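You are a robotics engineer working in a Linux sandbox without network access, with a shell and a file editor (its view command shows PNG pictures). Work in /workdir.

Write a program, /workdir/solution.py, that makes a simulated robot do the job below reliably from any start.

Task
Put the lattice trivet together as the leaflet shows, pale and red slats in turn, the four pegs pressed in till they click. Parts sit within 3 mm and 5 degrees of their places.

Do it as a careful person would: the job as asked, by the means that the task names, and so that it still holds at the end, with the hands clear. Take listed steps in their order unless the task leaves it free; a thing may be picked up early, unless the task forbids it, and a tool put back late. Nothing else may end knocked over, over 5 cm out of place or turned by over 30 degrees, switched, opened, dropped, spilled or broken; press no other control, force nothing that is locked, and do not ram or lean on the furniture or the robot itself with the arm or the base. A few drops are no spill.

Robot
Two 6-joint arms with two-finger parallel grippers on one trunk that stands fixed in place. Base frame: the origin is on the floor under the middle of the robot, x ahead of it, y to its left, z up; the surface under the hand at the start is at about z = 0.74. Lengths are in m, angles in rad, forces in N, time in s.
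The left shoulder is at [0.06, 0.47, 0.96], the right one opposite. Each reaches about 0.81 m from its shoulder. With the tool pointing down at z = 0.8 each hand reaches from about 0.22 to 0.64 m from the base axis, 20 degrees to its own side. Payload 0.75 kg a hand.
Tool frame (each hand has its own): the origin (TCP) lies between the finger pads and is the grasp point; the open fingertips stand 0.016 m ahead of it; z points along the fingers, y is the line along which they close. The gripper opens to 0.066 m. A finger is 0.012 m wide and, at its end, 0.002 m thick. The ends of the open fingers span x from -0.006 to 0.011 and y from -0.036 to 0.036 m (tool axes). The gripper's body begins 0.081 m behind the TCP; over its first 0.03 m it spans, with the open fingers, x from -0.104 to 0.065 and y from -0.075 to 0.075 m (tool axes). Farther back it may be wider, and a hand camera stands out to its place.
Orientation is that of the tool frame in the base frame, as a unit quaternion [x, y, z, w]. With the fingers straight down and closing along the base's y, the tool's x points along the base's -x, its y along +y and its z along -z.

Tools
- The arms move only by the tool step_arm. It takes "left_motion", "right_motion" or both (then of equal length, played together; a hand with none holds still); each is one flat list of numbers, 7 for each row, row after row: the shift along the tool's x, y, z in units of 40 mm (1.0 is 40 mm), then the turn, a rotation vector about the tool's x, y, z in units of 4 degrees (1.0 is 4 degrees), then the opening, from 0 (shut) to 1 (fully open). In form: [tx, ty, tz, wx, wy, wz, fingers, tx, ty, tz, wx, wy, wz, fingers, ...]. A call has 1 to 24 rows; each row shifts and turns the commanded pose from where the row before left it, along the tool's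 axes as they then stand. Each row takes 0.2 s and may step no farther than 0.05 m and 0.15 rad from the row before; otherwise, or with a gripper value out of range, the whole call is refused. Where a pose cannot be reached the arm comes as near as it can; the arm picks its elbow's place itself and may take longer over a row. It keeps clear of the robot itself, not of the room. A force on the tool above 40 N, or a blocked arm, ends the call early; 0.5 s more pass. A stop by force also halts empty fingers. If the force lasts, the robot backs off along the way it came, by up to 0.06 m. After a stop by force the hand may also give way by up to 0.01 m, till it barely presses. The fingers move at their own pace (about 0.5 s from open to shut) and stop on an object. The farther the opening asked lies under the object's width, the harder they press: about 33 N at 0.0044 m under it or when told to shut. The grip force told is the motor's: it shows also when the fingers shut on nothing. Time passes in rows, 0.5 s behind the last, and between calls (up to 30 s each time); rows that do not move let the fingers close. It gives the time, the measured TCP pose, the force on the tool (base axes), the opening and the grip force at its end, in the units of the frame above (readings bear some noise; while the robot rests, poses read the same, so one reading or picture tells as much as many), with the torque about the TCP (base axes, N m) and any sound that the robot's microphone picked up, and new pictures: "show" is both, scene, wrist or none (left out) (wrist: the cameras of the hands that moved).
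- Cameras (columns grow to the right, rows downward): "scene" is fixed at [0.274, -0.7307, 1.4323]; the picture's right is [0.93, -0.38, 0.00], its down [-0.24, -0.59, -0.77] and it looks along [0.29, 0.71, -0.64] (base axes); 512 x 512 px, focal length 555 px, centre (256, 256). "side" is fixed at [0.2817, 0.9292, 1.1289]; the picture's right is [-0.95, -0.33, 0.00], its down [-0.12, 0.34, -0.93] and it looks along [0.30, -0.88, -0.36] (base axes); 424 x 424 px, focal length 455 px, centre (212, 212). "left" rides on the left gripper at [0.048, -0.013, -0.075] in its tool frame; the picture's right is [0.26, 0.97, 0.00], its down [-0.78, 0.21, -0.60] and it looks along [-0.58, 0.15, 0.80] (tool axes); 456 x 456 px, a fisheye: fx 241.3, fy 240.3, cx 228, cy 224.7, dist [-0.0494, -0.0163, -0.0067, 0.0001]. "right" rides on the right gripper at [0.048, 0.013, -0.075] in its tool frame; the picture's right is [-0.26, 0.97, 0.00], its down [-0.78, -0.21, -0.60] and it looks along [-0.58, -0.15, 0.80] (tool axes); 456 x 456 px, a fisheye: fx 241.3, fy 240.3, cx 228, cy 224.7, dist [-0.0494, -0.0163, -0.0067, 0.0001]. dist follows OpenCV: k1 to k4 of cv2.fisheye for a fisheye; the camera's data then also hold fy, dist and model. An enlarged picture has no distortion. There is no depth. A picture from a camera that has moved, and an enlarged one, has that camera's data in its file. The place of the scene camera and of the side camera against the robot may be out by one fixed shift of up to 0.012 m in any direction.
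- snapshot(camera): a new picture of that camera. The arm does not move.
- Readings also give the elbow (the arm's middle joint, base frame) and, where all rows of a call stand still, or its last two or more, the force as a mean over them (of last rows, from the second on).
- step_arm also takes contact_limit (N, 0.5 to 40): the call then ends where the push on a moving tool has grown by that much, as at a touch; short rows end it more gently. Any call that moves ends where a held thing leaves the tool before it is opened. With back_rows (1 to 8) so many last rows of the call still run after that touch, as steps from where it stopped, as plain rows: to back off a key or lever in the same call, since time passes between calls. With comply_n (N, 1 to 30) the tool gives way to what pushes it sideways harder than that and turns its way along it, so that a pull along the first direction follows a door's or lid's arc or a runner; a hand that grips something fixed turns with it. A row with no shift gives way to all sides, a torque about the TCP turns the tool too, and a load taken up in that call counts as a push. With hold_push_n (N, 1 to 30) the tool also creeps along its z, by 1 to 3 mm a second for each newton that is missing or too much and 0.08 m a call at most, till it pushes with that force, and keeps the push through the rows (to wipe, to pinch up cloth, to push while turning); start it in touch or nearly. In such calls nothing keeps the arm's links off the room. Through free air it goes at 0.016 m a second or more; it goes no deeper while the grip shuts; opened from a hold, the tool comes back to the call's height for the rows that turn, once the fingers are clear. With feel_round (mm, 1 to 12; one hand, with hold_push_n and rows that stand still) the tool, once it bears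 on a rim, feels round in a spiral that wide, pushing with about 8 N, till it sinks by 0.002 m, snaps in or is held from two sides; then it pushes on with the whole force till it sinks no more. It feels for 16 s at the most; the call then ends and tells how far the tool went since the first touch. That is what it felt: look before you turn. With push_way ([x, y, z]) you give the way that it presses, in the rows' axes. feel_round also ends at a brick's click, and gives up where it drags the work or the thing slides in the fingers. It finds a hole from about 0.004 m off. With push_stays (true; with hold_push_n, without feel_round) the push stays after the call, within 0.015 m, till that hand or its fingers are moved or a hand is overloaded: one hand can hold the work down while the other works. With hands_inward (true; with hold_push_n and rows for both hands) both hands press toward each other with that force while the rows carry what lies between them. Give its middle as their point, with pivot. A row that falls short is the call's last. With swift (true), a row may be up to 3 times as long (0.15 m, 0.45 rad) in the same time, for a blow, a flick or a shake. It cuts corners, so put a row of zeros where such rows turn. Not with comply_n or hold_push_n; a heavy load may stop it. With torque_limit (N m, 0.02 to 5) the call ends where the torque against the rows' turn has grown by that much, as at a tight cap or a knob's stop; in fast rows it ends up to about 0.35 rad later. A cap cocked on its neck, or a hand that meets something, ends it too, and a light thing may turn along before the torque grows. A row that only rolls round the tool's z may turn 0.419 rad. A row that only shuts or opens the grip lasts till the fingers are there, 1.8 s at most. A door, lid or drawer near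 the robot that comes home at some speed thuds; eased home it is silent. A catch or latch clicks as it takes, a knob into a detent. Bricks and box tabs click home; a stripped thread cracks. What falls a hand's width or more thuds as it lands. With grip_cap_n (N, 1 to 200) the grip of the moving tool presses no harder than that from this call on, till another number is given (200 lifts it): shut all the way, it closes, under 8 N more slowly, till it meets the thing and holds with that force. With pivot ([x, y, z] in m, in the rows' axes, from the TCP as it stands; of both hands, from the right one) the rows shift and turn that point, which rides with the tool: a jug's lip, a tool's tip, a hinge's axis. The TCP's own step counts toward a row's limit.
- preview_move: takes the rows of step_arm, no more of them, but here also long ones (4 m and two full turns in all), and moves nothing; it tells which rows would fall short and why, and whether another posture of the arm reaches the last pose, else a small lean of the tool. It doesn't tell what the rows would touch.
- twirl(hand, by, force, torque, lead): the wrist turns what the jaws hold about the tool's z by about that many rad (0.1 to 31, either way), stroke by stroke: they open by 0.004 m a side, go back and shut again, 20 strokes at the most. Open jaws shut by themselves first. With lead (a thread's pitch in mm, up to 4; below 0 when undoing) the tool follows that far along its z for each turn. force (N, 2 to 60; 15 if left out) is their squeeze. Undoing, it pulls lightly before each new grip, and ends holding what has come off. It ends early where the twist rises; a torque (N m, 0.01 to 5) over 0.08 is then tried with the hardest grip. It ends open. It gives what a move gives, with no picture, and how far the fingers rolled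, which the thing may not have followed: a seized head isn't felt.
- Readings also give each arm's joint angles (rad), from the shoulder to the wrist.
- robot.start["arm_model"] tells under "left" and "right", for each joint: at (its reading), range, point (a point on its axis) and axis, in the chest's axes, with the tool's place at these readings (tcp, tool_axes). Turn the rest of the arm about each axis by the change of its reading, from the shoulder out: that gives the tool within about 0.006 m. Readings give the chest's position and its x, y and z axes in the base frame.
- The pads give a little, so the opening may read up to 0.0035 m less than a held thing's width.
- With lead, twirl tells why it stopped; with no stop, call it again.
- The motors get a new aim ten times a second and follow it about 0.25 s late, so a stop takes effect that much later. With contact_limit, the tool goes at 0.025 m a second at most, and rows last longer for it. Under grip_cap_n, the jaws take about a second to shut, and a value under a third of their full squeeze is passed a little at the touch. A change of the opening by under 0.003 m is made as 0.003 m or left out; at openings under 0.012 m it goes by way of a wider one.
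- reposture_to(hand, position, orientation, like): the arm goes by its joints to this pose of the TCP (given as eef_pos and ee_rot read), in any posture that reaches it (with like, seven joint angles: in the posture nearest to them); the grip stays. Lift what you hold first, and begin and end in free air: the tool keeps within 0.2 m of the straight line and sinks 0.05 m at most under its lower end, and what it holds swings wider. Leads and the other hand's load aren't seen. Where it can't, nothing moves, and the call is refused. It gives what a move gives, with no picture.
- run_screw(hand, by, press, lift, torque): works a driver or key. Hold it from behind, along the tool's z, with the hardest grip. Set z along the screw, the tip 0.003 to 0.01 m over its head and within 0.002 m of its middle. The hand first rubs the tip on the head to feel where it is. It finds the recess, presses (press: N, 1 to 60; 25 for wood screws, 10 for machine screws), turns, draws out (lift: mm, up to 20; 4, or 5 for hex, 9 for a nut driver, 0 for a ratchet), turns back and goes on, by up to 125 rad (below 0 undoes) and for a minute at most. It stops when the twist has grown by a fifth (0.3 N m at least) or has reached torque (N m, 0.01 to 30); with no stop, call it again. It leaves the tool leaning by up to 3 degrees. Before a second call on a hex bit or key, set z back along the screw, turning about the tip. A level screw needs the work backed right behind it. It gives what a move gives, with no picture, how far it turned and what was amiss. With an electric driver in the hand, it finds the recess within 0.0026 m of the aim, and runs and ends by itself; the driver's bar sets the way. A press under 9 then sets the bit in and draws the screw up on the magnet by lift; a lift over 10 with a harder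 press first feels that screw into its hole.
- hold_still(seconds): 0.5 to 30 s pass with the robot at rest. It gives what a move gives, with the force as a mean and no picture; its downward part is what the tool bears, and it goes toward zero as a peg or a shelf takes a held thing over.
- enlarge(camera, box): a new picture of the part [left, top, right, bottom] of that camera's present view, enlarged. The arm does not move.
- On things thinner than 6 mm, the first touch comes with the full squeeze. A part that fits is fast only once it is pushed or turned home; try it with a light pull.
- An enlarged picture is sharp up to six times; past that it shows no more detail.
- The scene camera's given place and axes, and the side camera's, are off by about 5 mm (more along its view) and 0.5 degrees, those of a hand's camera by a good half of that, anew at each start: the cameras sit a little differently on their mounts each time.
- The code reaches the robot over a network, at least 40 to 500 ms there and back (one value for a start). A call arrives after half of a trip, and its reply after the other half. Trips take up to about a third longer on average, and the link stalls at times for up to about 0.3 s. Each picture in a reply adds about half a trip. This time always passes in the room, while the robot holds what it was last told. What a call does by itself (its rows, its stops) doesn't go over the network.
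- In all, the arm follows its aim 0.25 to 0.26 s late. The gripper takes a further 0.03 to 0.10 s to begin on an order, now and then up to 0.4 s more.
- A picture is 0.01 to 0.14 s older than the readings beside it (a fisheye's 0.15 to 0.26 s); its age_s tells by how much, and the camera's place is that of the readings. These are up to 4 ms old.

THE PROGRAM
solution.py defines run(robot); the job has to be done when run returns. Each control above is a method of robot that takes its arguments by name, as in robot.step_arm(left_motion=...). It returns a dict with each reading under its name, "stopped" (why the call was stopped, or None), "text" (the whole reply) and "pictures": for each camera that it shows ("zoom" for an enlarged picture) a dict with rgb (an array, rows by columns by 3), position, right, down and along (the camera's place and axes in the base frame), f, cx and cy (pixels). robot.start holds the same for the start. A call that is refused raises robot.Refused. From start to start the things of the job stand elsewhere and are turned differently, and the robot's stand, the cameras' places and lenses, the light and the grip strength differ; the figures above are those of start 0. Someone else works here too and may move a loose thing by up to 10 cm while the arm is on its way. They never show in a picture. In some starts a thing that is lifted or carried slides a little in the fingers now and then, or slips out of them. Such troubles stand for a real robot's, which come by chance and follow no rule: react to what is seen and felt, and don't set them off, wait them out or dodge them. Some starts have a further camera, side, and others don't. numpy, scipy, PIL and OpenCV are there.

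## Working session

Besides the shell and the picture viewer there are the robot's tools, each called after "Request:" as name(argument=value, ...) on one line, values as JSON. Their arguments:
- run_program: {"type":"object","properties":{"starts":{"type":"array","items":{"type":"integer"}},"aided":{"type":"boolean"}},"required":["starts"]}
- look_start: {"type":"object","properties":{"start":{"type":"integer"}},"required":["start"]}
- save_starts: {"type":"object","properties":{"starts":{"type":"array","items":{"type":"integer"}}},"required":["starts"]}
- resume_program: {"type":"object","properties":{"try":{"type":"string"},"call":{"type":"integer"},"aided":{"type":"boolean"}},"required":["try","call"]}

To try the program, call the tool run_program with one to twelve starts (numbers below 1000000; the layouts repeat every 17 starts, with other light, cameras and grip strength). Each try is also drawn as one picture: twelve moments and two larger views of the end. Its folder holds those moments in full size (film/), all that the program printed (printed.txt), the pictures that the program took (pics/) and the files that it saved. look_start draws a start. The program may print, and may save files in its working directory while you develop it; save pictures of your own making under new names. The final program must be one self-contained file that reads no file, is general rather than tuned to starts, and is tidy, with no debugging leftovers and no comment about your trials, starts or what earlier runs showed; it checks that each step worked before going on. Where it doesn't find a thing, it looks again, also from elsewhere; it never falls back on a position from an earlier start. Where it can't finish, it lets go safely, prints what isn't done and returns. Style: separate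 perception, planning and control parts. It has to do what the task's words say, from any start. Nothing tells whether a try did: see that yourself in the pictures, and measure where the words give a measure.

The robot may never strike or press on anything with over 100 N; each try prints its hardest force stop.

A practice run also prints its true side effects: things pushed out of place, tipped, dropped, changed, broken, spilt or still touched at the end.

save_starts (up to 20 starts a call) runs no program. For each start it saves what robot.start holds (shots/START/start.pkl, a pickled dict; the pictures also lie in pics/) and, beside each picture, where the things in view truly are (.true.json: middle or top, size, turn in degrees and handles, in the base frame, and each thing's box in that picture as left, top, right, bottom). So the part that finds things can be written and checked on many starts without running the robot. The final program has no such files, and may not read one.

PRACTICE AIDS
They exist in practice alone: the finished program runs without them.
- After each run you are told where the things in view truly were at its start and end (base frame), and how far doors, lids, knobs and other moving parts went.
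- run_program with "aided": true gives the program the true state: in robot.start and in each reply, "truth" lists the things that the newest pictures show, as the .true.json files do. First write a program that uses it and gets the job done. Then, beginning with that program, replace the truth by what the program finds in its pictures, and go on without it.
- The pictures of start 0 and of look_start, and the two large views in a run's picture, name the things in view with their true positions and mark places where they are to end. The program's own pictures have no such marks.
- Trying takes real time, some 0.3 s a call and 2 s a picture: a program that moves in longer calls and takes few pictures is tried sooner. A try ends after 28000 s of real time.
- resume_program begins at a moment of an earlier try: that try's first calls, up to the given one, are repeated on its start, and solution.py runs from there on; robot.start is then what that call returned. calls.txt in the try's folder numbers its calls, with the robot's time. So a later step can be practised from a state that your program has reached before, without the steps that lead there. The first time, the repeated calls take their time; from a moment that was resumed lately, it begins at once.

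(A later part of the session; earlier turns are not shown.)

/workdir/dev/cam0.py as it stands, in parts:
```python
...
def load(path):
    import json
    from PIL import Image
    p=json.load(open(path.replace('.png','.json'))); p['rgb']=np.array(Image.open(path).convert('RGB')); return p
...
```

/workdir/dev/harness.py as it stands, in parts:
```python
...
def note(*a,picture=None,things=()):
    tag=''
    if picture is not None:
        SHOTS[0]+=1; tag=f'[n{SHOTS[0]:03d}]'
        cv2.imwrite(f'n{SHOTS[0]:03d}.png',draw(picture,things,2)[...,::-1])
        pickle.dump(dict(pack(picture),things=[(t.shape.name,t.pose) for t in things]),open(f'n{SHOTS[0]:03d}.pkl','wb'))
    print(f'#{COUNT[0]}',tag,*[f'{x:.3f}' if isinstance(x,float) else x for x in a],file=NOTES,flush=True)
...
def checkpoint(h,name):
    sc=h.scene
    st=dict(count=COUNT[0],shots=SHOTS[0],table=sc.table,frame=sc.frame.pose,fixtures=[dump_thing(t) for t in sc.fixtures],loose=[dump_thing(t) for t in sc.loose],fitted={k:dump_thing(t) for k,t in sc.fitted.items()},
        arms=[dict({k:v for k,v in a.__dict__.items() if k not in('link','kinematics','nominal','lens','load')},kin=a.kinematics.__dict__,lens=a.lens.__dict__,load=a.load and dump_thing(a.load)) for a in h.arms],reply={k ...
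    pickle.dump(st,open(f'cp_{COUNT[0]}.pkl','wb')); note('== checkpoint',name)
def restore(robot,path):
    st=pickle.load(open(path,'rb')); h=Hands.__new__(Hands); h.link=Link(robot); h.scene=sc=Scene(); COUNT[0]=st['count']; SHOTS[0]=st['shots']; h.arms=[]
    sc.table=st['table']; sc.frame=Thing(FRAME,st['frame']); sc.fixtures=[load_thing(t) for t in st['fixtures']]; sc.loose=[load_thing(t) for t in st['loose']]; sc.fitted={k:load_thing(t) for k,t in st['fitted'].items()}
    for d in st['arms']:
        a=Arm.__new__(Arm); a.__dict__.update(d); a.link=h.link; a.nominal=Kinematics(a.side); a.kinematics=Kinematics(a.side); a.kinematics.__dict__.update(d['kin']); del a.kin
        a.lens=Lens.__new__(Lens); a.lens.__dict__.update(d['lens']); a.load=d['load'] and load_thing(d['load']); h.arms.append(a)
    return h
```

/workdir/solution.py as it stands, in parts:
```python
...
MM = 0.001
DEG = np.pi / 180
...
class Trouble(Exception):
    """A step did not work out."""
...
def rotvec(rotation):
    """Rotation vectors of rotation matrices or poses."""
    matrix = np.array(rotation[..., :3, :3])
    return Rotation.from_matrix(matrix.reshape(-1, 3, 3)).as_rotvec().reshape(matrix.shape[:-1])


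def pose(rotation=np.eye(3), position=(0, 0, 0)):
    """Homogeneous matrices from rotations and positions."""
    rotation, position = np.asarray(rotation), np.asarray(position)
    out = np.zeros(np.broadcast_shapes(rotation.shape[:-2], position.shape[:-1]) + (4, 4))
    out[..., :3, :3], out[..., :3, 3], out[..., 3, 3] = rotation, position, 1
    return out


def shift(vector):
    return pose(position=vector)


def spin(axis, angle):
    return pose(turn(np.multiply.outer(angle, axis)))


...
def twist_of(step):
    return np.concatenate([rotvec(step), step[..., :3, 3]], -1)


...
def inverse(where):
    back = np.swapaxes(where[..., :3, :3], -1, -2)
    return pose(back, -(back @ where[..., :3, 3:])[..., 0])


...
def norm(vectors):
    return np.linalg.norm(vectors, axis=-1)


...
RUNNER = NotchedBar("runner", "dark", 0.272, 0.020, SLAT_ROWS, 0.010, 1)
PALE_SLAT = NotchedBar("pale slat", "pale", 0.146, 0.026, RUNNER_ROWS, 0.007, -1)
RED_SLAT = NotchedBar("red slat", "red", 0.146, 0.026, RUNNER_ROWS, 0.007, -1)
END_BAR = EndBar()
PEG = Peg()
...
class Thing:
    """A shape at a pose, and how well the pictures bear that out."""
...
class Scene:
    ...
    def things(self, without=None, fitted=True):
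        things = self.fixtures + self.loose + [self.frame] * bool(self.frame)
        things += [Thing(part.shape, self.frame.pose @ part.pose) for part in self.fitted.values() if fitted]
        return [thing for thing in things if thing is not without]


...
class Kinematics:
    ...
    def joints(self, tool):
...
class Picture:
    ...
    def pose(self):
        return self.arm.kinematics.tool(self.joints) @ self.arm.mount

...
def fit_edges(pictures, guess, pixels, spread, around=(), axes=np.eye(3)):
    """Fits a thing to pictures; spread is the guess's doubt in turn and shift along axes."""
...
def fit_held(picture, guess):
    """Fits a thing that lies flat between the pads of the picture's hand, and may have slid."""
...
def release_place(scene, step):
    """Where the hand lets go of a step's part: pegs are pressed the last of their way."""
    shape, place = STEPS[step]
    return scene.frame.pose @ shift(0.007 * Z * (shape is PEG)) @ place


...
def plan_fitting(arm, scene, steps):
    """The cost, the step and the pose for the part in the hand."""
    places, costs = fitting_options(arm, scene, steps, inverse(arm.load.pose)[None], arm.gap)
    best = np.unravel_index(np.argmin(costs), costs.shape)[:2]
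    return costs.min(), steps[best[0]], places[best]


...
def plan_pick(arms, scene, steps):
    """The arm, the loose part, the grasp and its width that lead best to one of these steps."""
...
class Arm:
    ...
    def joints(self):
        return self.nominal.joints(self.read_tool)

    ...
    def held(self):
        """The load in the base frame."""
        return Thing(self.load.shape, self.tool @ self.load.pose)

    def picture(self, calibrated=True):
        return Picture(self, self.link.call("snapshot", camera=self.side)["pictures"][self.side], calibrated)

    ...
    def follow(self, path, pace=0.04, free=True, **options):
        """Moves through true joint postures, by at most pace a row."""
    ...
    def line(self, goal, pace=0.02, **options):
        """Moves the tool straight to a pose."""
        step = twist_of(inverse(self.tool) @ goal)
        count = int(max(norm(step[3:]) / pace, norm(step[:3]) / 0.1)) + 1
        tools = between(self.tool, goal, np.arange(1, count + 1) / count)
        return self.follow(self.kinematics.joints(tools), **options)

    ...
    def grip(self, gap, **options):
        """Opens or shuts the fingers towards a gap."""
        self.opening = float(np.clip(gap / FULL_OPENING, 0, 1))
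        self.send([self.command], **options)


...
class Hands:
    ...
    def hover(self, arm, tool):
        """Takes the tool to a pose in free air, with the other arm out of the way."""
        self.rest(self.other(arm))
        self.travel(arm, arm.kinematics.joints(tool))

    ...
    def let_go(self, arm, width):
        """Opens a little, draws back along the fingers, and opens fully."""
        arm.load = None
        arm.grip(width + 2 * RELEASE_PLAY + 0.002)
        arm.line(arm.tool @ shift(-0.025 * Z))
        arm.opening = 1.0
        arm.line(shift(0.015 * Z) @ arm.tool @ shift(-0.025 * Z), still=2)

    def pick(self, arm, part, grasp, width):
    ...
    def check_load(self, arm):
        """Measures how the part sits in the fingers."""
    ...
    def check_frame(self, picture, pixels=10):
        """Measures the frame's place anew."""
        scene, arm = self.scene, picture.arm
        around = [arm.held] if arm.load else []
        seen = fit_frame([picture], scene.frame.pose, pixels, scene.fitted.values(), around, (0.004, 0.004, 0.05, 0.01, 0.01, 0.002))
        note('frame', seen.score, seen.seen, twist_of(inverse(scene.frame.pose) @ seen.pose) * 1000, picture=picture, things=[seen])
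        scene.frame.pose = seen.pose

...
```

```bash
cd /workdir; cat src/p5_arm.py src/p6_skills.py; for f in dev/harness.py dev/truth.py dev/setup.py dev/r3.py build.py; do echo "#### $f"; cat $f; done
```

```text
# =============================================================================
# Control: one arm
# =============================================================================

class Link:
    """The robot, and the readings that it gave last."""

    def __init__(self, robot):
        self.robot, self.reply = robot, robot.start

    def call(self, control, **arguments):
        try:
            self.reply = {**self.reply, **getattr(self.robot, control)(**arguments)}
        except self.robot.Refused as refusal:
            raise Trouble(f"{control} was refused: {refusal}") from None
        return self.reply


class Arm:
    """Moves one arm to true poses, making up for its joints' offsets, sag and friction."""

    FRICTION = np.array([2.5, 8.3, 7.3, 2.0, 3.5, 3.3]) * 1e-3
    ROW_SHIFT, ROW_TURN, MOST_ROWS = 0.04, 4 * DEG, 24

    def __init__(self, link, side):
        self.link, self.side = link, side
        self.nominal = self.kinematics = Kinematics(side)
        self.lens = Lens(link.reply["pictures"][side])
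        self.mount = inverse(self.read_tool) @ camera_pose(link.reply["pictures"][side])
        self.command = self.joints
        self.ways = np.zeros(6)
        self.trims = np.zeros((2, 6))
        self.opening = 1.0
        self.load = None

    def reading(self, name):
        return np.array(self.link.reply[f"{self.side}_{name}"])

    @property
    def read_tool(self):
        return pose(Rotation.from_quat(self.reading("ee_rot")).as_matrix(), self.reading("eef_pos"))

    @property
    def joints(self):
        return self.nominal.joints(self.read_tool)

    @property
    def tool(self):
        return self.kinematics.tool(self.joints)

    @property
    def gap(self):
        return float(self.reading("finger_gap"))

    @property
    def force(self):
        return self.reading("wrist_force")

    @property
    def held(self):
        """The load in the base frame."""
        return Thing(self.load.shape, self.tool @ self.load.pose)

    def picture(self, calibrated=True):
        return Picture(self, self.link.call("snapshot", camera=self.side)["pictures"][self.side], calibrated)

    def lead(self, joints, ways):
        """How far the command has to be ahead of joints that move in these ways."""
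        load = self.kinematics.shoulder_load(joints)
        sag = np.array([0, 0.001 + 0.003 * load, 0.006, 0, 0, 0])
        friction = self.FRICTION + [0, 0.0017 * load, 0, 0, 0, 0]
        return ways * friction - sag + np.where(ways > 0, self.trims[1], self.trims[0])

    def reposture(self, joints):
        """Goes by the joints to a posture in free air; this also makes the command known."""
        self.command = joints
        goal = self.nominal.tool(self.command)
        self.link.call("reposture_to", hand=self.side, position=goal[:3, 3].tolist(),
                       orientation=Rotation.from_matrix(goal[:3, :3]).as_quat().tolist(),
                       like=np.insert(self.command, 2, 0).tolist())
        self.ways = np.zeros(6)

    def send(self, commands, still=1, **options):
        """Plays joint commands as rows; tells whether they ran to their end."""
        poses = self.nominal.tool(np.array([self.command] + list(commands) + list(commands[-1:]) * still))
        steps = twist_of(inverse(poses[:-1]) @ poses[1:])
        rows = np.c_[steps[:, 3:] / self.ROW_SHIFT, steps[:, :3] / self.ROW_TURN, np.full(len(steps), self.opening)]
        self.command = commands[-1]
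        for first in range(0, len(rows), self.MOST_ROWS):
            motion = rows[first:first + self.MOST_ROWS].ravel().tolist()
            if self.link.call("step_arm", **{self.side + "_motion": motion}, **options)["stopped"]:
                self.command, self.ways = self.joints, np.zeros(6)
                return False
        return True

    def follow(self, path, pace=0.04, free=True, **options):
        """Moves through true joint postures, by at most pace a row."""
        joints, command, commands = self.joints, self.command, []
        lead, moved = self.command - self.joints, np.zeros(6, bool)
        for goal in path:
            change = goal - joints
            moving = np.abs(change) > 3e-4
            ways = np.where(moving, np.sign(change), self.ways)
            anew = (ways != self.ways) | (np.abs(change) > 0.03)
            lead = np.where(anew, self.lead(goal, ways), lead)
            joints = np.where(moving, goal, joints)
            target = joints + lead
            tools = self.nominal.tool(np.linspace(command, target, 9))
            steps = twist_of(inverse(tools[:-1]) @ tools[1:])
            count = 8 * max(norm(steps[:, 3:]).max() / pace, norm(steps[:, :3]).max() / 0.135)
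            commands += list(np.linspace(command, target, int(count) + 2)[1:])
            command, self.ways, moved = target, ways, moved | moving
        done = self.send(commands, **options)
        if done and free:
            miss = self.command - self.joints - self.lead(self.joints, self.ways)
            self.trims[(self.ways > 0).astype(int), np.arange(6)] += 0.4 * moved * np.clip(miss, -0.01, 0.01)
        return done

    def line(self, goal, pace=0.02, **options):
        """Moves the tool straight to a pose."""
        step = twist_of(inverse(self.tool) @ goal)
        count = int(max(norm(step[3:]) / pace, norm(step[:3]) / 0.1)) + 1
        tools = between(self.tool, goal, np.arange(1, count + 1) / count)
        return self.follow(self.kinematics.joints(tools), **options)

    def settle(self, goal, tolerance=0.7 * MM, lever=0.04, tries=4):
        """Corrects the tool's pose till it, and points a lever away, are within tolerance."""
        for _ in range(tries):
            error = twist_of(inverse(self.tool) @ goal)
            if norm(error[3:]) + lever * norm(error[:3]) < tolerance or not self.line(goal):
                break

    def grip(self, gap, **options):
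        """Opens or shuts the fingers towards a gap."""
        self.opening = float(np.clip(gap / FULL_OPENING, 0, 1))
        self.send([self.command], **options)


# =============================================================================
# Control: the hands' skills
# =============================================================================

HOVER = 0.045
TOUCH = 14


class Hands:
    """What the two arms can do; each skill checks its outcome and updates the scene."""

    def __init__(self, robot):
        self.link, self.scene = Link(robot), Scene()
        self.arms = [Arm(self.link, side) for side in ("left", "right")]

    def other(self, arm):
        return self.arms[arm is self.arms[0]]

    def obstacles(self, arm):
        other = self.other(arm)
        return self.scene.things() + [Thing(hand_for(other.gap), other.tool)] + ([other.held] if other.load else [])

    def travel(self, arm, joints):
        if not arm.follow(plan_route(arm, joints, self.obstacles(arm)), pace=0.03 if arm.load else 0.045):
            raise Trouble(f"the {arm.side} arm was stopped on its way: {self.link.reply['stopped']}")

    def rest(self, arm):
        if np.abs(arm.joints - rest_posture(arm)).max() > 0.1:
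            self.travel(arm, rest_posture(arm))

    def hover(self, arm, tool):
        """Takes the tool to a pose in free air, with the other arm out of the way."""
        self.rest(self.other(arm))
        self.travel(arm, arm.kinematics.joints(tool))

    def view(self, arm, points, distance, side=Z, calibrated=True):
        """A picture of the points, or None where the arm can't take one."""
        joints = plan_view(arm, points, self.scene.things(), distance, side)
        if joints is None:
            return None
        self.hover(arm, arm.kinematics.tool(joints))
        return arm.picture(calibrated)

    def close_on(self, arm, tool, width, things):
        """Goes in along the fingers, as far open as there is room for, and grips."""
        plays = [play for play in (0.009, 0.007, 0.005, 0.004)
                 if hand_clearance(tool[None], width + 2 * play, things, floor=-np.inf)[0] > 0.002]
        arm.opening = (width + 2 * max(plays, default=PICK_PLAY)) / FULL_OPENING
        arm.line(tool @ shift(-0.022 * Z), still=2)
        arm.settle(tool @ shift(-0.020 * Z), 1.5 * MM)
        if arm.line(tool, contact_limit=TOUCH):
            arm.settle(tool, 1.2 * MM, tries=2)
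        note('close_on', twist_of(inverse(tool) @ arm.tool) * 1000, self.link.reply['stopped'])
        if norm(arm.tool[:3, 3] - tool[:3, 3]) < 0.005:
            arm.grip(0)
            note('gap', arm.gap)
            if width - 0.0045 < arm.gap < width + 0.005:
                return
        self.let_go(arm, width)
        raise Trouble("the fingers missed their hold")

    def let_go(self, arm, width):
        """Opens a little, draws back along the fingers, and opens fully."""
        arm.load = None
        arm.grip(width + 2 * RELEASE_PLAY + 0.002)
        arm.line(arm.tool @ shift(-0.025 * Z))
        arm.opening = 1.0
        arm.line(shift(0.015 * Z) @ arm.tool @ shift(-0.025 * Z), still=2)

    def pick(self, arm, part, grasp, width):
        self.hover(arm, shift(0.015 * Z) @ part.pose @ grasp @ shift(-HOVER * Z))
        things = self.scene.things(without=part)
        picture = arm.picture()
        seen = fit_resting([picture], part, 20, things)
        note('pick', part.shape.name, seen.score, seen.seen, twist_of(inverse(part.pose) @ seen.pose) * 1000, picture=picture, things=[seen])
        if seen.score < 0.45:
            raise Trouble(f"the {part.shape.name} is not where it was")
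        part.pose = seen.pose
        self.close_on(arm, part.pose @ grasp, width, things)
        self.scene.loose.remove(part)
        arm.load = Thing(part.shape, inverse(grasp))
        arm.line(shift(0.05 * Z) @ arm.tool)
        self.check_load(arm)

    def check_load(self, arm):
        """Measures how the part sits in the fingers."""
        picture = arm.picture()
        seen = fit_held(picture, arm.held)
        note('load', seen.score, seen.seen, twist_of(inverse(arm.held.pose) @ seen.pose) * 1000, arm.gap, picture=picture, things=[seen])
        if arm.gap < 0.003:
            raise Trouble(f"the {arm.load.shape.name} has left the hand")
        if seen.score > 0.4:
            arm.load.pose = inverse(arm.tool) @ seen.pose
        return picture

    def check_frame(self, picture, pixels=10):
        """Measures the frame's place anew."""
        scene, arm = self.scene, picture.arm
        around = [arm.held] if arm.load else []
        seen = fit_frame([picture], scene.frame.pose, pixels, scene.fitted.values(), around, (0.004, 0.004, 0.05, 0.01, 0.01, 0.002))
        note('frame', seen.score, seen.seen, twist_of(inverse(scene.frame.pose) @ seen.pose) * 1000, picture=picture, things=[seen])
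        scene.frame.pose = seen.pose

    def drag(self, arm, tools):
        self.hover(arm, shift(0.015 * Z) @ tools[0] @ shift(-HOVER * Z))
        before = self.scene.frame.pose
        self.check_frame(arm.picture())
        tools = self.scene.frame.pose @ inverse(before) @ tools
        self.close_on(arm, tools[0], 0.010, self.scene.things(without=self.scene.frame))
        grasp = inverse(self.scene.frame.pose) @ arm.tool
        arm.follow(arm.kinematics.joints(tools[1:]), pace=0.012, free=False)
        note('drag', twist_of(inverse(tools[-1]) @ arm.tool) * 1000, arm.force, self.link.reply['stopped'])
        self.scene.frame.pose = arm.tool @ inverse(grasp)
        self.let_go(arm, 0.016)
#### dev/harness.py
import pickle,sys,time,os
np.set_printoptions(precision=1,suppress=True,linewidth=200)
NOTES=open('notes.txt','a'); COUNT=[0]; SHOTS=[0]; TRUTH={}
def draw(p,things,scale=1,around=()):
    im=cv2.resize(p.rgb,None,fx=scale,fy=scale,interpolation=cv2.INTER_CUBIC).copy()
    for t in things:
        e=EdgeSamples(p,t.shape,t.pose,around)
        for (u,v),pol in zip(e.pixels*scale,e.polarity): im[max(0,int(v-.5)):int(v+1.5),max(0,int(u-.5)):int(u+1.5)]=(0,160,255) if pol else (0,255,0)
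    return im
def pack(p): return dict(side=p.arm.side,joints=p.joints,data=p.data,kin=p.arm.kinematics.__dict__,mount=p.arm.mount,gap=p.arm.gap)
def note(*a,picture=None,things=()):
    tag=''
    if picture is not None:
        SHOTS[0]+=1; tag=f'[n{SHOTS[0]:03d}]'
        cv2.imwrite(f'n{SHOTS[0]:03d}.png',draw(picture,things,2)[...,::-1])
        pickle.dump(dict(pack(picture),things=[(t.shape.name,t.pose) for t in things]),open(f'n{SHOTS[0]:03d}.pkl','wb'))
    print(f'#{COUNT[0]}',tag,*[f'{x:.3f}' if isinstance(x,float) else x for x in a],file=NOTES,flush=True)
_call=Link.call
def _counted(self,control,**kw):
    COUNT[0]+=1; r=_call(self,control,**kw)
    if r.get('truth'): TRUTH['last']=r['truth']
    if r.get('stopped') or 'click' in r['text'] or 'thud' in r['text']: note('   reply',r['stopped'],[l for l in r['text'].split('\n') if 'click' in l or 'thud' in l][:2])
    return r
Link.call=_counted
SHAPES={s.name:s for s in (FRAME,RUNNER,PALE_SLAT,RED_SLAT,END_BAR,PEG)}
def dump_thing(t): return (t.shape.name if t.shape.name in SHAPES else (t.shape.name,t.shape.size),t.pose)
def load_thing(d): return Thing(SHAPES[d[0]],d[1]) if isinstance(d[0],str) else block(d[0][0],d[1],d[0][1])
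def checkpoint(h,name):
    sc=h.scene
    st=dict(count=COUNT[0],shots=SHOTS[0],table=sc.table,frame=sc.frame.pose,fixtures=[dump_thing(t) for t in sc.fixtures],loose=[dump_thing(t) for t in sc.loose],fitted={k:dump_thing(t) for k,t in sc.fitted.items()},
        arms=[dict({k:v for k,v in a.__dict__.items() if k not in('link','kinematics','nominal','lens','load')},kin=a.kinematics.__dict__,lens=a.lens.__dict__,load=a.load and dump_thing(a.load)) for a in h.arms],reply={k:v for k,v in h.link.reply.items() if k!='pictures'})
    pickle.dump(st,open(f'cp_{COUNT[0]}.pkl','wb')); note('== checkpoint',name)
def restore(robot,path):
    st=pickle.load(open(path,'rb')); h=Hands.__new__(Hands); h.link=Link(robot); h.scene=sc=Scene(); COUNT[0]=st['count']; SHOTS[0]=st['shots']; h.arms=[]
    sc.table=st['table']; sc.frame=Thing(FRAME,st['frame']); sc.fixtures=[load_thing(t) for t in st['fixtures']]; sc.loose=[load_thing(t) for t in st['loose']]; sc.fitted={k:load_thing(t) for k,t in st['fitted'].items()}
    for d in st['arms']:
        a=Arm.__new__(Arm); a.__dict__.update(d); a.link=h.link; a.nominal=Kinematics(a.side); a.kinematics=Kinematics(a.side); a.kinematics.__dict__.update(d['kin']); del a.kin
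        a.lens=Lens.__new__(Lens); a.lens.__dict__.update(d['lens']); a.load=d['load'] and load_thing(d['load']); h.arms.append(a)
    return h
#### dev/truth.py
SH={'long dark runner':RUNNER,'pale slat':PALE_SLAT,'red slat':RED_SLAT,'end bar':END_BAR,'brass peg':PEG}
def truth_scene(truth):
    sc=Scene(); xs=map_points(0)
    for t in truth:
        n=t['name']; c=np.array(t['centre']) if 'centre' in t else None
        if n=='trivet frame': sc.frame=Thing(FRAME,flat_pose(*c[:2],.765,t['yaw']*DEG))
        elif 'board' in n:
            w=flat_pose(*c[:2],.74,t['yaw']*DEG+np.pi/2); sc.fixtures.append(block('board',w,(.33,.24,.01)))
            if 'runner' in n: sc.fixtures.append(block('holder',w@shift([-.005,.098,.01]),(.2,.03,.028))); bx=c[0]; mid=c[1]-.297
            else: bx=c[0]; mid=c[1]+.297
        elif n in SH:
            sh=SH[n]; yaw=t['yaw']*DEG+(np.pi/2 if n=='end bar' else 0); w=flat_pose(*c,yaw)
            if sh is PEG: w=w@spin(Y,t['tilt']*DEG)@shift([0,0,.0125])
            elif t['tilt']>60: w=w@spin(X,t['tilt']*DEG)
            sc.loose.append(Thing(sh,w))
    names=[t['name'] for t in truth]
    if 'runner board' not in names:
        w=flat_pose(bx,mid+.297,.74,0); sc.fixtures+=[block('board',w,(.33,.24,.01)),block('holder',w@shift([-.005,.098,.01]),(.2,.03,.028))]
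    if 'slat board' not in names: sc.fixtures.append(block('board',flat_pose(bx,mid-.297,.74,0),(.33,.24,.01)))
    sc.fixtures+=[block('leaflet',flat_pose(bx+.265,mid,.74,0),(.193,.42,.265)),block('cloth',flat_pose(.695,.567,.74,0),(.17,.175,.035)),block('cloth',flat_pose(.675,-.545,.74,0),(.17,.17,.07))]
    sc.table=(xs[...,0]>bx-.33)&(np.abs(xs[...,1])<.62)
    return sc
#### dev/setup.py
def align(f,ref):
    if f.pose[:3,0]@ref[:3,0]<0:
        A=np.diag([-1,-1,1,-1,-1,1.]); f.pose=f.pose@spin(Z,np.pi); f.information=A@f.information@A
    return f
def sight(h,S,stay,n,calibrated):
    pics={}
    for a in h.arms:
        pics[a]=[]
        for k in range(n):
            az=k*2.4+stay; p=h.view(a,apply(h.scene.frame.pose,FRAME.edges[::12,:3]),[.17,.25,.2,.28][k%4],np.array([.5*np.cos(az),.5*np.sin(az),.866]),calibrated)
            if p: pics[a].append(p)
        if not calibrated: a.mount=locate_camera(a,pics[a])
        for p in pics[a]:
            f=find_frame(p)
            if f: S.append(Sighting(p,align(f,h.scene.frame.pose),stay))
    places,mis=calibrate(h.arms,S); note('cal',mis); h.scene.frame.pose=places[stay]
def setup(robot):
    h=Hands(robot); th={}
    for t in robot.start['truth']: th[(t['name'],tuple(t['centre']))]=t
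    h.scene=sc=truth_scene(list(th.values())); f0=sc.frame.pose
    for a in h.arms: a.reposture(rest_posture(a))
    S=[]; sight(h,S,0,5,False); note('gauge',twist_of(inverse(f0)@sc.frame.pose)*1000)
    for k in range(4):
        c,st=plan_drags(h.arms,sc.frame.pose,STEPS,room_map(sc.table,sc.fixtures+sc.loose))[0]
        note('drags',c,len(st))
        if not st: break
        arm,tools=plan_stroke(h.arms,st[0],sc); want=stroke_places(st[0]); note('stroke',arm.side,st[0][0],want[0,:2,3]*1000,yaw_of(want[0])/DEG,want[-1,:2,3]*1000,yaw_of(want[-1])/DEG)
        h.drag(arm,tools)
        f=align(find_frame(h.view(arm,apply(sc.frame.pose,FRAME.edges[::12,:3]),.22)),sc.frame.pose); sc.frame.pose=f.pose
        note('after',f.pose[:2,3]*1000,yaw_of(f.pose)/DEG)
    sight(h,S,1,3,True)
    checkpoint(h,'frame')
    return h
#### dev/r3.py
W=[(2.5,0,29),(2.5,0,25),(2.5,1.5,23.5),(2.5,-1.5,21.5),(2.5,0,20),(-3,0,18),(-3,0,15),(-3,1.5,13.5),(-3,-1.5,11.5),(-1,0,10)]
def run(robot):
    h=restore(robot,'/workdir/runs/012_start1/cp_72.pkl'); steps=[1]; sc=h.scene; rng=np.random.default_rng(1)
    arm,part,grasp,width=plan_pick(h.arms,h.scene,steps); h.pick(arm,part,grasp,width)
    c,step,place=plan_fitting(arm,sc,steps); local=inverse(sc.frame.pose)@place; shape=RUNNER; first=arm.load.pose
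    def ends(p,seat):
        f=fit_held(p,Thing(RUNNER,seat)); return f,apply(inverse(seat)@f.pose,np.array([[-.136,0,0],[.136,0,0]]))[:,2]*1000
    for trial in range(16):
        err=flat_pose(*rng.uniform(-.5,.5,2)*MM,0,rng.uniform(-.003,.003))
        goal=shift(.04*Z)@sc.frame.pose@local@inverse(first)
        if trial==0: h.hover(arm,goal)
        else: arm.line(goal)
        p=arm.picture(); arm.load.pose=inverse(arm.tool)@fit_held(p,arm.held).pose; drift=twist_of(inverse(first)@arm.load.pose)*1000
        sc.frame.pose=fit_frame([p],sc.frame.pose,6,(),[arm.held],(0.004, 0.004, 0.05, 0.01, 0.01, 0.002)).pose
        seat=sc.frame.pose@local; e=-np.sign((inverse(seat)@shift(arm.kinematics.shoulder))[0,3])
        def tool(w,pitch=2.2): return seat@err@shift(np.array(w[:3])*[e,1,1]*MM)@spin(Y,-e*pitch*DEG)@inverse(arm.load.pose)
        arm.line(tool(W[0])); e0=twist_of(inverse(tool(W[0])@arm.load.pose)@arm.held.pose)*1000
        arm.follow(arm.kinematics.joints(np.array([tool(w) for w in W[1:]])),pace=.002,free=False)
        x1=(inverse(seat)@arm.held.pose)[:3,3]*1000
        arm.line(tool((0,0,1)),pace=.004,contact_limit=8,free=False)
        p=arm.picture(); f=fit_held(p,arm.held); e1=apply(inverse(seat)@f.pose,np.array([[-.136,0,0],[.136,0,0]]))[:,2]*1000
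        arm.grip(.016); here=arm.tool
        arm.follow(arm.kinematics.joints(np.array([here@shift(y*Y*MM) for y in (4,-4,0)])),pace=.002,free=False)
        p=arm.picture(); f,e2=ends(p,seat)
        f2=fit_frame([p],sc.frame.pose,6,(),[f],(0.004, 0.004, 0.05, 0.01, 0.01, 0.002))
        note(e,'drift',drift[[1,3,5]],'e0',e0[2:],x1,'grip',e1,'fork',e2,round(arm.gap*1000),'OK' if e2.max()<4 else 'FAIL','frame',twist_of(inverse(sc.frame.pose)@f2.pose)[2:5]*1000,picture=p,things=[f])
        arm.line(f.pose@inverse(first)); arm.grip(0); arm.load.pose=first; arm.line(shift(.03*Z)@arm.tool)
#### build.py
import sys,glob
parts=sorted(glob.glob('/workdir/src/p*.py'))
def source(): return ''.join(open(f).read() for f in parts)
if __name__=='__main__':
    s=source()
    for f in sys.argv[1:]: s+='\n\n'+open(f).read()
    open('/workdir/solution.py','w').write(s.rstrip('\n')+'\n')
```

```bash
cd /workdir; for f in dev/lib.py dev/t4.py dev/lay2.py dev/mont.py; do echo "#### $f"; cat $f; done; ls runs shots start0 start0/pics
```

```text
#### dev/lib.py
import sys,pickle,glob,time; sys.path.insert(0,'/workdir')
import build
exec(compile(build.source(),'SRC','exec'))
from PIL import Image
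np.set_printoptions(precision=2,suppress=True,linewidth=200)
def mont(ims,nc,out='pics/m.png',scale=1):
    ims=[np.dstack([i]*3) if i.ndim==2 else i for i in ims]
    h=max(i.shape[0] for i in ims); w=max(i.shape[1] for i in ims)
    W=np.zeros((h*((len(ims)+nc-1)//nc),w*nc,3),np.uint8)
    for k,i in enumerate(ims): W[k//nc*h:k//nc*h+i.shape[0],k%nc*w:k%nc*w+i.shape[1]]=np.clip(i,0,255)
    if scale!=1: W=cv2.resize(W,None,fx=scale,fy=scale,interpolation=cv2.INTER_AREA if scale<1 else cv2.INTER_CUBIC)
    Image.fromarray(W).save('/workdir/'+out)
S10=[0,2,3,4,6,7,9,13,15,16]
def d10(s): return pickle.load(open(f'/workdir/runs/010_start{s}/log.pkl','rb'))
class FakeRobot: pass
def fake_arms(s):
    R=FakeRobot(); R.start=pickle.load(open(f'/workdir/shots/{s}/start.pkl','rb'))
    return {k:Arm(Link(R),k) for k in('left','right')}
def pic_of(arms,d,cal=True):
    a=arms[d['side']]; a.link.reply=d['r']; return Picture(a,d['pic'],cal)
def draw(p,things,scale=1,around=(),im=None):
    im=cv2.resize(p.rgb if im is None else im,None,fx=scale,fy=scale,interpolation=cv2.INTER_CUBIC).copy()
    for t in things:
        e=EdgeSamples(p,t.shape,t.pose,around)
        for (u,v),pol in zip(e.pixels*scale,e.polarity): im[max(0,int(v-.5)):int(v+1.5),max(0,int(u-.5)):int(u+1.5)]=(0,0,255) if pol else (0,200,0)
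    return im
def align(where,ref):
    return where@spin(Z,np.pi) if where[:3,0]@ref[:3,0]<0 else where
def cal10(s,D=None,verbose=False,only=None):
    D=D or d10(s); arms=fake_arms(s); F=pickle.load(open('/workdir/dev/frames10.pkl','rb'))[s]; S=[]; ref=None
    for k,a in arms.items(): a.mount=locate_camera(a,[pic_of(arms,d,False) for d in D['log'] if d['side']==k][:9])
    for k,side,q,T,info,sc,seen in F:
        if only and not only(k,side): continue
        p=pic_of(arms,D['log'][k],False); w=p.pose@T
        if norm(w[:2,3]-[.5,0])>.2: continue
        if ref is None: ref=w
        if w[:3,0]@ref[:3,0]<0:
            w=w@spin(Z,np.pi); A=np.diag([-1,-1,1,-1,-1,1.]); info=A@info@A
        f=Thing(FRAME,w); f.information=info
        S.append(Sighting(p,f,int(s==3 and np.linalg.norm(w[:2,3]-[.517,-.034])<.045)))
    t=time.time(); places,mis=calibrate(list(arms.values()),S)
    if verbose:
        tf=[t for t in D['truth'] if 'frame' in t['name']][0]
        print(s,round(time.time()-t,2),'frame err',(places[0][:2,3]-tf['centre'][:2])*1000,round(wrap(yaw_of(places[0])-tf['yaw']*DEG,np.pi)/DEG,1),'mis',np.round(mis).astype(int))
        for a in arms.values(): print('   ',np.r_[a.kinematics.offsets,twist_of(inverse(a.nominal.base)@a.kinematics.base),twist_of(inverse(a.nominal.hand)@a.kinematics.hand)].__mul__(1000).round(1))
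        E=np.array([twist_of(inverse(places[x.stay])@x.pose) for x,m in zip(S,mis) if m<6]); print('    rms',E.std(0)*1000)
    return D,arms,places,S
SH={'long dark runner':RUNNER,'pale slat':PALE_SLAT,'red slat':RED_SLAT,'end bar':END_BAR,'brass peg':PEG}
def true_things(truth,only_flat=True):
    out=[]
    for t in truth:
        if t['name'] in SH and (not only_flat or (t['tilt']==0 and t['name']!='brass peg')):
            x=Thing(SH[t['name']],flat_pose(*t['centre'],t['yaw']*DEG+(np.pi/2 if t['name']=='end bar' else 0))); x.tilt=t['tilt']; out.append(x)
    return out
def load_cal(s):
    arms=fake_arms(s); c,places=pickle.load(open('/workdir/dev/cal10.pkl','rb'))[s]
    for k,a in arms.items(): a.kinematics.__dict__; a.kinematics=Kinematics(k); a.kinematics.__dict__.update(c[k][0]); a.mount=c[k][1]
    return d10(s),arms,places
exec(open('/workdir/dev/truth.py').read())
import json
def shot_truth(s):
    th={}
    for f in glob.glob(f'/workdir/shots/{s}/pics/*.true.json'):
        for t in json.load(open(f))['things']: th[(t['name'],tuple(t['centre']))]=t
    return list(th.values())
def top_view(sc,extra=(),scale=1):
    im=np.dstack([sc.table*60]*3).astype(np.uint8).copy()
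    col={'dark':(150,90,60),'pale':(255,255,200),'red':(255,0,0),'brass':(255,220,0),'grey':(100,200,255),'wood':(120,120,120)}
    for t in sc.things()+list(extra):
        c=(t.points[:,1::-1]-MAP_CORNER[::-1])/MAP_CELL
        cv2.polylines(im,[cv2.convexHull(np.round(c).astype(np.int32))],True,col[t.shape.material])
    return im[::-1,::-1][30:370,70:630].copy()
SHAPES={s.name:s for s in (FRAME,RUNNER,PALE_SLAT,RED_SLAT,END_BAR,PEG)}
class FakeArm:
    def __init__(s,d):
        s.side,s.joints,s.mount,s.gap=d['side'],d['joints'],d['mount'],d['gap']; s.kinematics=Kinematics(s.side); s.kinematics.__dict__.update(d['kin']); s.tool=s.kinematics.tool(s.joints); s.lens=Lens(d['data'])
def unpack(d): return Picture(FakeArm(d),d['data'])
def noted(run,n):
    d=pickle.load(open(glob.glob(f'/workdir/runs/{run}/n{n:03d}.pkl')[0],'rb'))
    return unpack(d),[Thing(SHAPES[k],w) for k,w in d['things'] if k in SHAPES]
#### dev/t4.py
from lib import *
GROUPS=[[0,1,2],[3,4,5],[6,7],[8,9],[10,11,12,13]]
for s in map(int,sys.argv[1:]):
    arms=list(fake_arms(s).values()); sc=truth_scene(shot_truth(s)); t=time.time()
    c,st=plan_drags(arms,sc.frame.pose,STEPS,room_map(sc.table,sc.fixtures+sc.loose))[0]
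    sc.frame.pose=stroke_places(st[-1])[-1]; out=[]
    for g in GROUPS:
        g=list(g)
        while g:
            try: arm,part,grasp,width=plan_pick(arms,sc,g)
            except Trouble as e: out.append(f'!!{STEPS[g[0]][0].name}{[ (p.position*1000).round() for p in sc.loose if p.shape is STEPS[g[0]][0]]}'); sc.fitted.update({k:Thing(*STEPS[k]) for k in g}); break
            tool=part.pose@grasp; txt=f"{part.shape.name[:3]}:{arm.side[0]}{np.arccos(-tool[2,2])/DEG:.0f}"+(f"r{np.arcsin(tool[2,1])/DEG:.0f}" if abs(tool[2,1])>.05 else '')
            sc.loose.remove(part); G=grasps_of(part.shape)
            allg=(part.shape.symmetries[:,None]@G.poses).reshape(-1,4,4); grasp=allg[np.argmin(norm(twist_of(inverse(allg)@grasp)*[.03,.03,.03,1,1,1]))]
            arm.load=Thing(part.shape,inverse(grasp))
            for k in range(4):
                arm.link.reply=dict(arm.link.reply,**{arm.side+'_finger_gap':width})
                c,step,pl=plan_fitting(arm,sc,g)
                if np.isfinite(c): txt+=f">{np.arccos(-(pl@inverse(arm.load.pose))[2,2])/DEG:.0f}({c:.1f})"; break
                other=arms[arm is arms[0]]
                c,give,take,width=plan_handover(arm,other,arm.load,width,sc,fitting_costs(arms,sc,g))
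                if give is None: txt+='!!H'; step=g[0]; break
                txt+=f'H{width*1000:.0f}'; other.load=Thing(part.shape,inverse(take)); arm.load=None; arm=other
            g.remove(step); sc.fitted[step]=Thing(*STEPS[step]); arm.load=None; out.append(txt)
    print(s,' '.join(out),round(time.time()-t,1),flush=True)
#### dev/lay2.py
import json,glob
ab={'trivet frame':'F','long dark runner':'R','pale slat':'P','red slat':'S','end bar':'E','brass peg':'g','runner board':'B1','slat board':'B2'}
for s in range(17):
    th={}
    for f in glob.glob(f'shots/{s}/pics/*.true.json'):
        for t in json.load(open(f))['things']:
            th[(t['name'],tuple(t['centre']))]=t
    print(s,'; '.join(f"{ab[k[0]]} {round(t['centre'][0]*1000)},{round(t['centre'][1]*1000)},{round(t['centre'][2]*1000-740)} {int(t['yaw'])}"+(f"/{t['tilt']}" if t['tilt'] else '') for k,t in sorted(th.items()) if k[0] in ab))
#### dev/mont.py
import sys
from PIL import Image
out=sys.argv[1]; nc=int(sys.argv[2]); fs=sys.argv[3:]
ims=[Image.open(f).convert('RGB') for f in fs]
w=max(i.width for i in ims); h=max(i.height for i in ims)
W=Image.new('RGB',(w*nc,h*((len(ims)+nc-1)//nc)))
for i,im in enumerate(ims): W.paste(im,((i%nc)*w,(i//nc)*h))
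W.save(out)
runs:
002_start0
003_start0
004_start0
005_start0
005_start9
006_start0
007_start0
008_start0
009_start0
009_start3
010_start0
010_start13
010_start15
010_start16
010_start2
010_start3
010_start4
010_start6
010_start7
010_start9
011_start1
011_start12
011_start9
012_start1
013_start1
014_start1
015_start1
016_start1

shots:
0
1
10
11
12
13
14
15
16
2
3
4
5
6
7
8
9

start0:
pics

start0/pics:
000_left.json
000_left.png
000_right.json
000_right.png
000_scene.json
000_scene.png
000_side.json
000_side.png
```

View /workdir/start0/pics/000_scene.png

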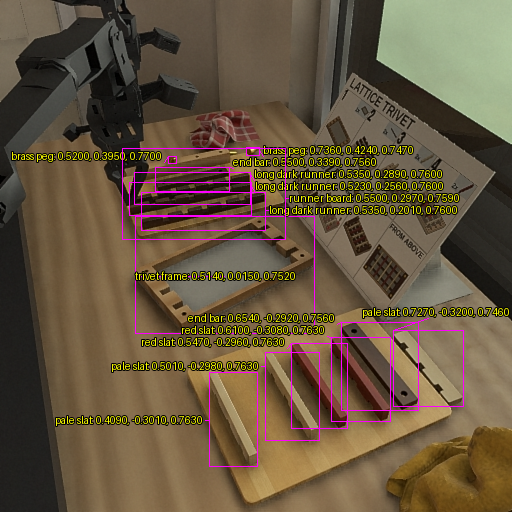

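```bash
cd /workdir; python3 dev/lay2.py
```

```text
0 g 396,437,7 60/79; g 520,395,30 90; g 676,434,7 0/78; g 736,424,7 30/78; E 550,339,16 -90; E 654,-292,16 2; R 523,256,20 177; R 535,201,20 0; R 535,289,20 0; P 409,-301,23 -88; P 501,-298,23 -88; P 727,-320,6 -90/90; S 547,-296,23 -88; S 610,-308,23 91; B1 550,297,19 -90; F 514,15,12 -166
1 g 414,380,17 -107/79; g 520,395,30 90; g 555,448,7 121/79; g 697,379,17 -141/79; E 550,339,16 -90; E 655,-323,16 -30; R 535,201,20 0; R 535,245,20 0; R 535,289,20 0; P 400,-278,23 -95; P 446,-282,23 -95; P 486,-351,23 -80; S 537,-290,23 -95; S 583,-295,23 -95; B2 534,-290,5 -95; F 539,-2,12 15
2 g 434,369,17 -114/79; g 520,445,30 90; g 683,447,17 -80/79; g 763,467,7 -172/79; E 619,392,16 -97; E 700,-281,16 126/7; R 480,239,20 -173; R 535,339,20 0; R 557,305,20 1; P 381,-260,23 -103; P 444,-232,23 -89; P 490,-219,23 106; S 536,-230,23 -89; S 576,-188,23 90; B2 533,-230,5 -89; F 502,71,12 13
3 g 376,376,13 168/103; g 517,392,30 88; g 641,422,12 96/100; g 736,390,7 32/79; E 545,335,16 -92; E 704,-330,16 84; R 417,200,20 174; R 527,242,20 -2; R 528,286,20 -2; P 376,-302,21 -68/15; P 507,-297,23 -90; P 577,-396,23 -4; S 403,-159,6 179/90; S 694,-263,23 14; B1 543,293,19 -92; F 556,58,12 -177
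4 g 377,396,12 -173/99; g 455,195,17 79/79; g 545,439,7 -26/78; g 576,468,7 172/78; E 550,339,16 -90; E 719,-327,16 -131/8; R 535,245,20 0; R 535,289,20 0; R 694,285,20 -91; P 415,-297,23 -90; P 461,-297,23 -90; P 506,-228,23 -93; S 553,-297,23 -90; S 585,-270,23 92; B2 550,-297,5 -90; F 449,9,12 147
5 g 359,291,7 166/78; g 520,345,30 90; g 546,420,7 -60/78; g 681,382,8 166/82; E 550,289,16 -90; E 722,-342,15 65/6; R 535,151,20 0; R 535,195,20 0; R 601,241,20 -173; P 406,-234,23 5; P 415,-347,23 -90; P 461,-347,23 -90; S 553,-347,23 -90; S 603,-324,23 77; B1 550,247,19 -90; F 523,-34,12 168
6 g 340,254,7 55/78; g 520,395,30 90; g 583,368,17 -130/79; g 696,411,17 -108/79; E 550,339,16 -90; E 718,-346,15 -27/11; R 484,158,6 1/90; R 535,245,20 0; R 535,289,20 0; P 415,-297,23 -90; P 461,-297,23 -90; P 507,-297,23 -90; S 553,-297,23 -90; S 614,-262,23 -98; B1 550,297,19 -90; F 507,-11,12 23
7 g 484,350,7 84/78; g 552,353,7 43/78; g 577,58,7 -108/79; g 745,308,7 -41/79; E 550,239,16 -90; E 701,-356,15 -92/6; R 407,72,19 -166/14; R 535,145,20 0; R 535,189,20 0; P 378,-280,23 -172; P 487,-392,23 -88; P 677,-439,23 -24; S 533,-391,23 -88; S 573,-254,6 0/90; B1 550,197,19 -90; F 494,-85,12 7
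8 g 414,453,17 103/78; g 667,389,17 -95/79; g 672,493,7 -134/79; g 706,446,17 -5/78; E 550,389,16 -90; E 689,-298,16 24; R 535,251,20 0; R 535,339,20 0; R 611,300,20 175; P 415,-247,23 -90; P 461,-247,23 -90; P 507,-247,23 -90; S 419,-150,23 -178; S 599,-247,23 -90; B1 550,347,19 -90; F 500,51,12 73
9 g 443,445,7 62/78; g 570,395,30 90; g 637,442,7 -146/78; g 773,397,12 -45/99; E 600,339,16 -90; E 763,-334,15 112/7; R 585,201,20 0; R 585,245,20 0; R 585,289,20 0; P 500,-321,23 78; P 524,-183,23 -8; P 552,-293,23 -92; S 598,-295,23 -92; S 641,-315,23 77; B1 600,297,19 -90; F 548,12,12 166
10 g 470,471,7 84/78; g 526,365,17 -116/79; g 553,474,7 -134/78; g 665,446,7 -47/79; E 541,340,16 -94; E 708,-309,16 -59; R 517,203,20 -4; R 523,291,20 -4; R 552,239,20 -2; P 392,-247,23 -114; P 487,-330,23 -93; P 552,-187,23 -170; S 547,-318,23 -102; S 595,-298,23 -90; B1 538,298,19 -94; F 503,1,12 17
11 g 414,306,17 -23/79; g 543,120,12 -80/101; g 579,427,7 -64/78; g 707,404,7 -81/78; E 533,294,16 89; E 674,-401,16 161; R 535,151,20 0; R 535,195,20 0; R 535,239,20 0; P 353,-325,6 83/90; P 452,-345,23 -93; P 503,-317,23 -107; S 544,-350,23 -93; S 590,-352,23 -93; B1 550,247,19 -90; F 490,-58,12 -173
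12 g 362,348,7 158/79; g 549,395,7 -30/78; g 657,386,7 -93/78; g 701,307,17 -113/79; E 550,289,16 -90; E 635,-265,16 -173; R 535,151,20 0; R 535,195,20 0; R 535,239,20 0; P 406,-364,23 -87; P 452,-361,23 -87; P 498,-359,23 -87; S 544,-357,23 -87; S 590,-354,23 -87; B1 550,247,19 -90; F 458,-63,12 -88
13 g 394,393,17 145/76; g 528,425,7 -174/78; g 589,456,7 82/78; g 675,393,17 -64/79; E 550,339,16 -90; E 719,-363,15 -71/6; R 535,245,20 0; R 535,289,20 0; R 568,183,20 174; P 381,-280,22 137/7; P 458,-310,23 -90; P 504,-310,23 -90; S 550,-278,23 102; S 596,-310,23 -90; B1 550,297,19 -90; F 539,-47,12 -11
14 g 411,305,17 -50/79; g 520,345,30 90; g 556,414,7 -20/78; g 643,380,7 -158/78; E 550,289,16 -90; E 708,-369,15 -151/10; R 535,151,20 0; R 535,195,20 0; R 535,239,20 0; P 401,-331,23 -89; P 447,-331,23 -89; P 496,-410,23 -74; S 539,-330,23 -89; S 616,-379,23 84; B1 550,247,19 -90; F 494,-69,12 4
15 g 406,341,7 -7/78; g 570,395,30 90; g 681,436,8 -158/85; g 731,387,17 45/79; E 600,339,16 -90; E 761,-336,16 132; R 585,201,20 0; R 585,245,20 0; R 585,289,20 0; P 398,-336,13 -81/180; P 515,-323,23 87; P 557,-297,23 -90; S 618,-359,23 93; S 649,-297,23 -90; B2 600,-297,5 -90; F 565,-11,12 156
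16 g 369,318,11 -180/62; g 551,446,7 35/78; g 681,439,18 87/180; g 690,331,17 169/79; E 550,339,16 -90; E 701,-317,16 48; R 440,150,6 174/90; R 535,245,20 0; R 535,289,20 0; P 415,-297,23 -90; P 461,-297,23 -90; P 517,-370,23 -94; S 553,-297,23 -90; S 599,-297,23 -90; B2 550,-297,5 -90; F 528,-31,12 -167
```

```bash
cd /workdir; cat > dev/r4.py <<'EOF'
ENTRIES={
 RUNNER:(2.2,[(2.5,0,29),(2.5,0,25),(2.5,1.5,23.5),(2.5,-1.5,21.5),(2.5,0,20),(-3,0,18),(-3,0,15),(-3,1.5,13.5),(-3,-1.5,11.5),(-1,0,10)]),
 PALE_SLAT:(0,[(0,0,22),(0,0,17),(1,1,15),(-1,-1,13),(1,-1,11),(-1,1,9),(1,1,7),(0,0,5)]),
 END_BAR:(0,[(0,0,10),(0,0,4)]),
 PEG:(0,[(0,0,24),(0,0,19),(1,0,17),(0,1,16),(-1,0,15),(0,-1,14),(0,0,12),(1,0,7),(0,1,5),(-1,0,4),(0,-1,3),(0,0,2)])}
ENTRIES[RED_SLAT]=ENTRIES[PALE_SLAT]
def off(f,seat):
    sy=seat@f.shape.symmetries; d=inverse(sy)@f.pose; k=np.argmin(norm(rotvec(d))); return twist_of(d[k])*1000
def fit(h,arm,steps):
    sc=h.scene; shape=arm.load.shape
    c,step,place=plan_fitting(arm,sc,steps); note('fit',shape.name,step,c,arm.side)
    h.hover(arm,shift(.04*Z)@place@inverse(arm.load.pose))
    h.check_frame(h.check_load(arm))
    c,step,seat=plan_fitting(arm,sc,[step]) if shape is not PEG else (c,step,shift(release_place(sc,step)[:3,3]-place[:3,3])@place)
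    if not np.isfinite(c): note('no plan any more'); raise Trouble('x')
    pitch,W=ENTRIES[shape]; e=-np.sign((inverse(seat)@shift(arm.kinematics.shoulder))[0,3])
    def tool(w): return seat@shift(np.array(w)*[e,1,1]*MM)@spin(Y,-e*pitch*DEG)@inverse(arm.load.pose)
    arm.line(tool(W[0])); note('e0',twist_of(inverse(tool(W[0])@arm.load.pose)@arm.held.pose)*1000,arm.force)
    arm.follow(arm.kinematics.joints(np.array([tool(w) for w in W[1:]])),pace=.002,free=False)
    note('in',off(arm.held,seat),arm.force)
    arm.line(tool((0,0,0 if shape is not RUNNER else 1)),pace=.004,contact_limit=8,free=False)
    p=arm.picture(); f=fit_held(p,arm.held); note('down',off(arm.held,seat),'seen',off(f,seat),f.score,arm.force,picture=p,things=[f])
    width=arm.gap
    if shape is RUNNER:
        arm.grip(.016); here=arm.tool
        arm.follow(arm.kinematics.joints(np.array([here@shift(y*Y*MM) for y in (4,-4,0)])),pace=.002,free=False)
    h.let_go(arm,width)
    p=arm.picture(); sc.fitted[step]=Thing(shape,inverse(sc.frame.pose)@seat); h.check_frame(p,4)
    seat=sc.frame.pose@sc.fitted.pop(step).pose
    f=fit_edges([p],Thing(shape,seat),4,(.05,.05,.05,.005,.005,.005),sc.things())
    note('result',off(f,seat),f.score,f.seen,picture=p,things=[f])
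    sc.fitted[step]=Thing(shape,inverse(sc.frame.pose)@seat); steps.remove(step)
def run(robot):
    h=restore(robot,'/workdir/runs/012_start1/cp_72.pkl'); sc=h.scene
    for steps in ([0,1,2],[3,4,5],[6,7]):
        while steps:
            arm,part,grasp,width=plan_pick(h.arms,sc,steps); h.pick(arm,part,grasp,width)
            fit(h,arm,steps)
        checkpoint(h,'group')
EOF
python3 build.py dev/harness.py dev/truth.py dev/setup.py dev/r4.py; python3 -m py_compile solution.py
```

```text
(no output)
```

Request:
resume_program(try="012_start1", call=72, aided=true)

```text
start 1: the program crashed; ended at 266 s after 65 calls; force stops 0; side effects: none; picture: runs/017_start1/film.png
truly, at the start (base frame, m): trivet frame middle [0.539, -0.002, 0.752], turned 15.0 degrees; long dark runner middle [0.535, 0.201, 0.76], turned 0.0 degrees; long dark runner middle [0.535, 0.245, 0.76], turned 0.0 degrees; long dark runner middle [0.535, 0.289, 0.76], turned 0.0 degrees; pale slat middle [0.4, -0.278, 0.763], turned -95.0 degrees; red slat middle [0.537, -0.29, 0.763], turned -95.0 degrees; pale slat middle [0.446, -0.282, 0.763], turned -95.0 degrees; red slat middle [0.583, -0.295, 0.763], turned -95.0 degrees; pale slat middle [0.486, -0.351, 0.763], turned -80.0 degrees; end bar middle [0.55, 0.339, 0.756], turned -90.0 degrees; end bar middle [0.655, -0.323, 0.756], turned -30.0 degrees; brass peg middle [0.414, 0.38, 0.757], turned -107.0 degrees; brass peg middle [0.52, 0.395, 0.77], turned 90.0 degrees; brass peg middle [0.555, 0.448, 0.747], turned 121.0 degrees; brass peg middle [0.697, 0.379, 0.757], turned -141.0 degrees; slat board middle [0.534, -0.29, 0.745], turned -95.0 degrees
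truly, at the end (base frame, m): trivet frame middle [0.377, 0.014, 0.752], turned -44.0 degrees; long dark runner middle [0.346, -0.019, 0.755], turned -44.0 degrees; long dark runner middle [0.535, 0.245, 0.76], turned 0.0 degrees; long dark runner middle [0.408, 0.046, 0.755], turned -44.0 degrees; pale slat middle [0.4, -0.278, 0.763], turned -95.0 degrees; red slat middle [0.537, -0.29, 0.763], turned -95.0 degrees; pale slat middle [0.446, -0.282, 0.763], turned -95.0 degrees; red slat middle [0.583, -0.295, 0.763], turned -95.0 degrees; pale slat middle [0.486, -0.351, 0.763], turned -80.0 degrees; end bar middle [0.55, 0.339, 0.756], turned -90.0 degrees; end bar middle [0.655, -0.323, 0.756], turned -30.0 degrees; brass peg middle [0.414, 0.38, 0.757], turned -107.0 degrees; brass peg middle [0.52, 0.395, 0.77], turned 90.0 degrees; brass peg middle [0.555, 0.448, 0.747], turned 121.0 degrees; brass peg middle [0.697, 0.379, 0.757], turned -141.0 degrees; runner board middle [0.55, 0.297, 0.759], turned -90.0 degrees
Traceback (most recent call last):
  File "solution.py", line 1587, in run
    arm,part,grasp,width=plan_pick(h.arms,sc,steps); h.pick(arm,part,grasp,width)
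                                                     ~~~~~~^^^^^^^^^^^^^^^^^^^^^^
  File "solution.py", line 1413, in pick
    self.close_on(arm, part.pose @ grasp, width, things)
    ~~~~~~~~~~~~~^^^^^^^^^^^^^^^^^^^^^^^^^^^^^^^^^^^^^^^
  File "solution.py", line 1394, in close_on
    raise Trouble("the fingers missed their hold")
<run_path>.Trouble: the fingers missed their hold
```

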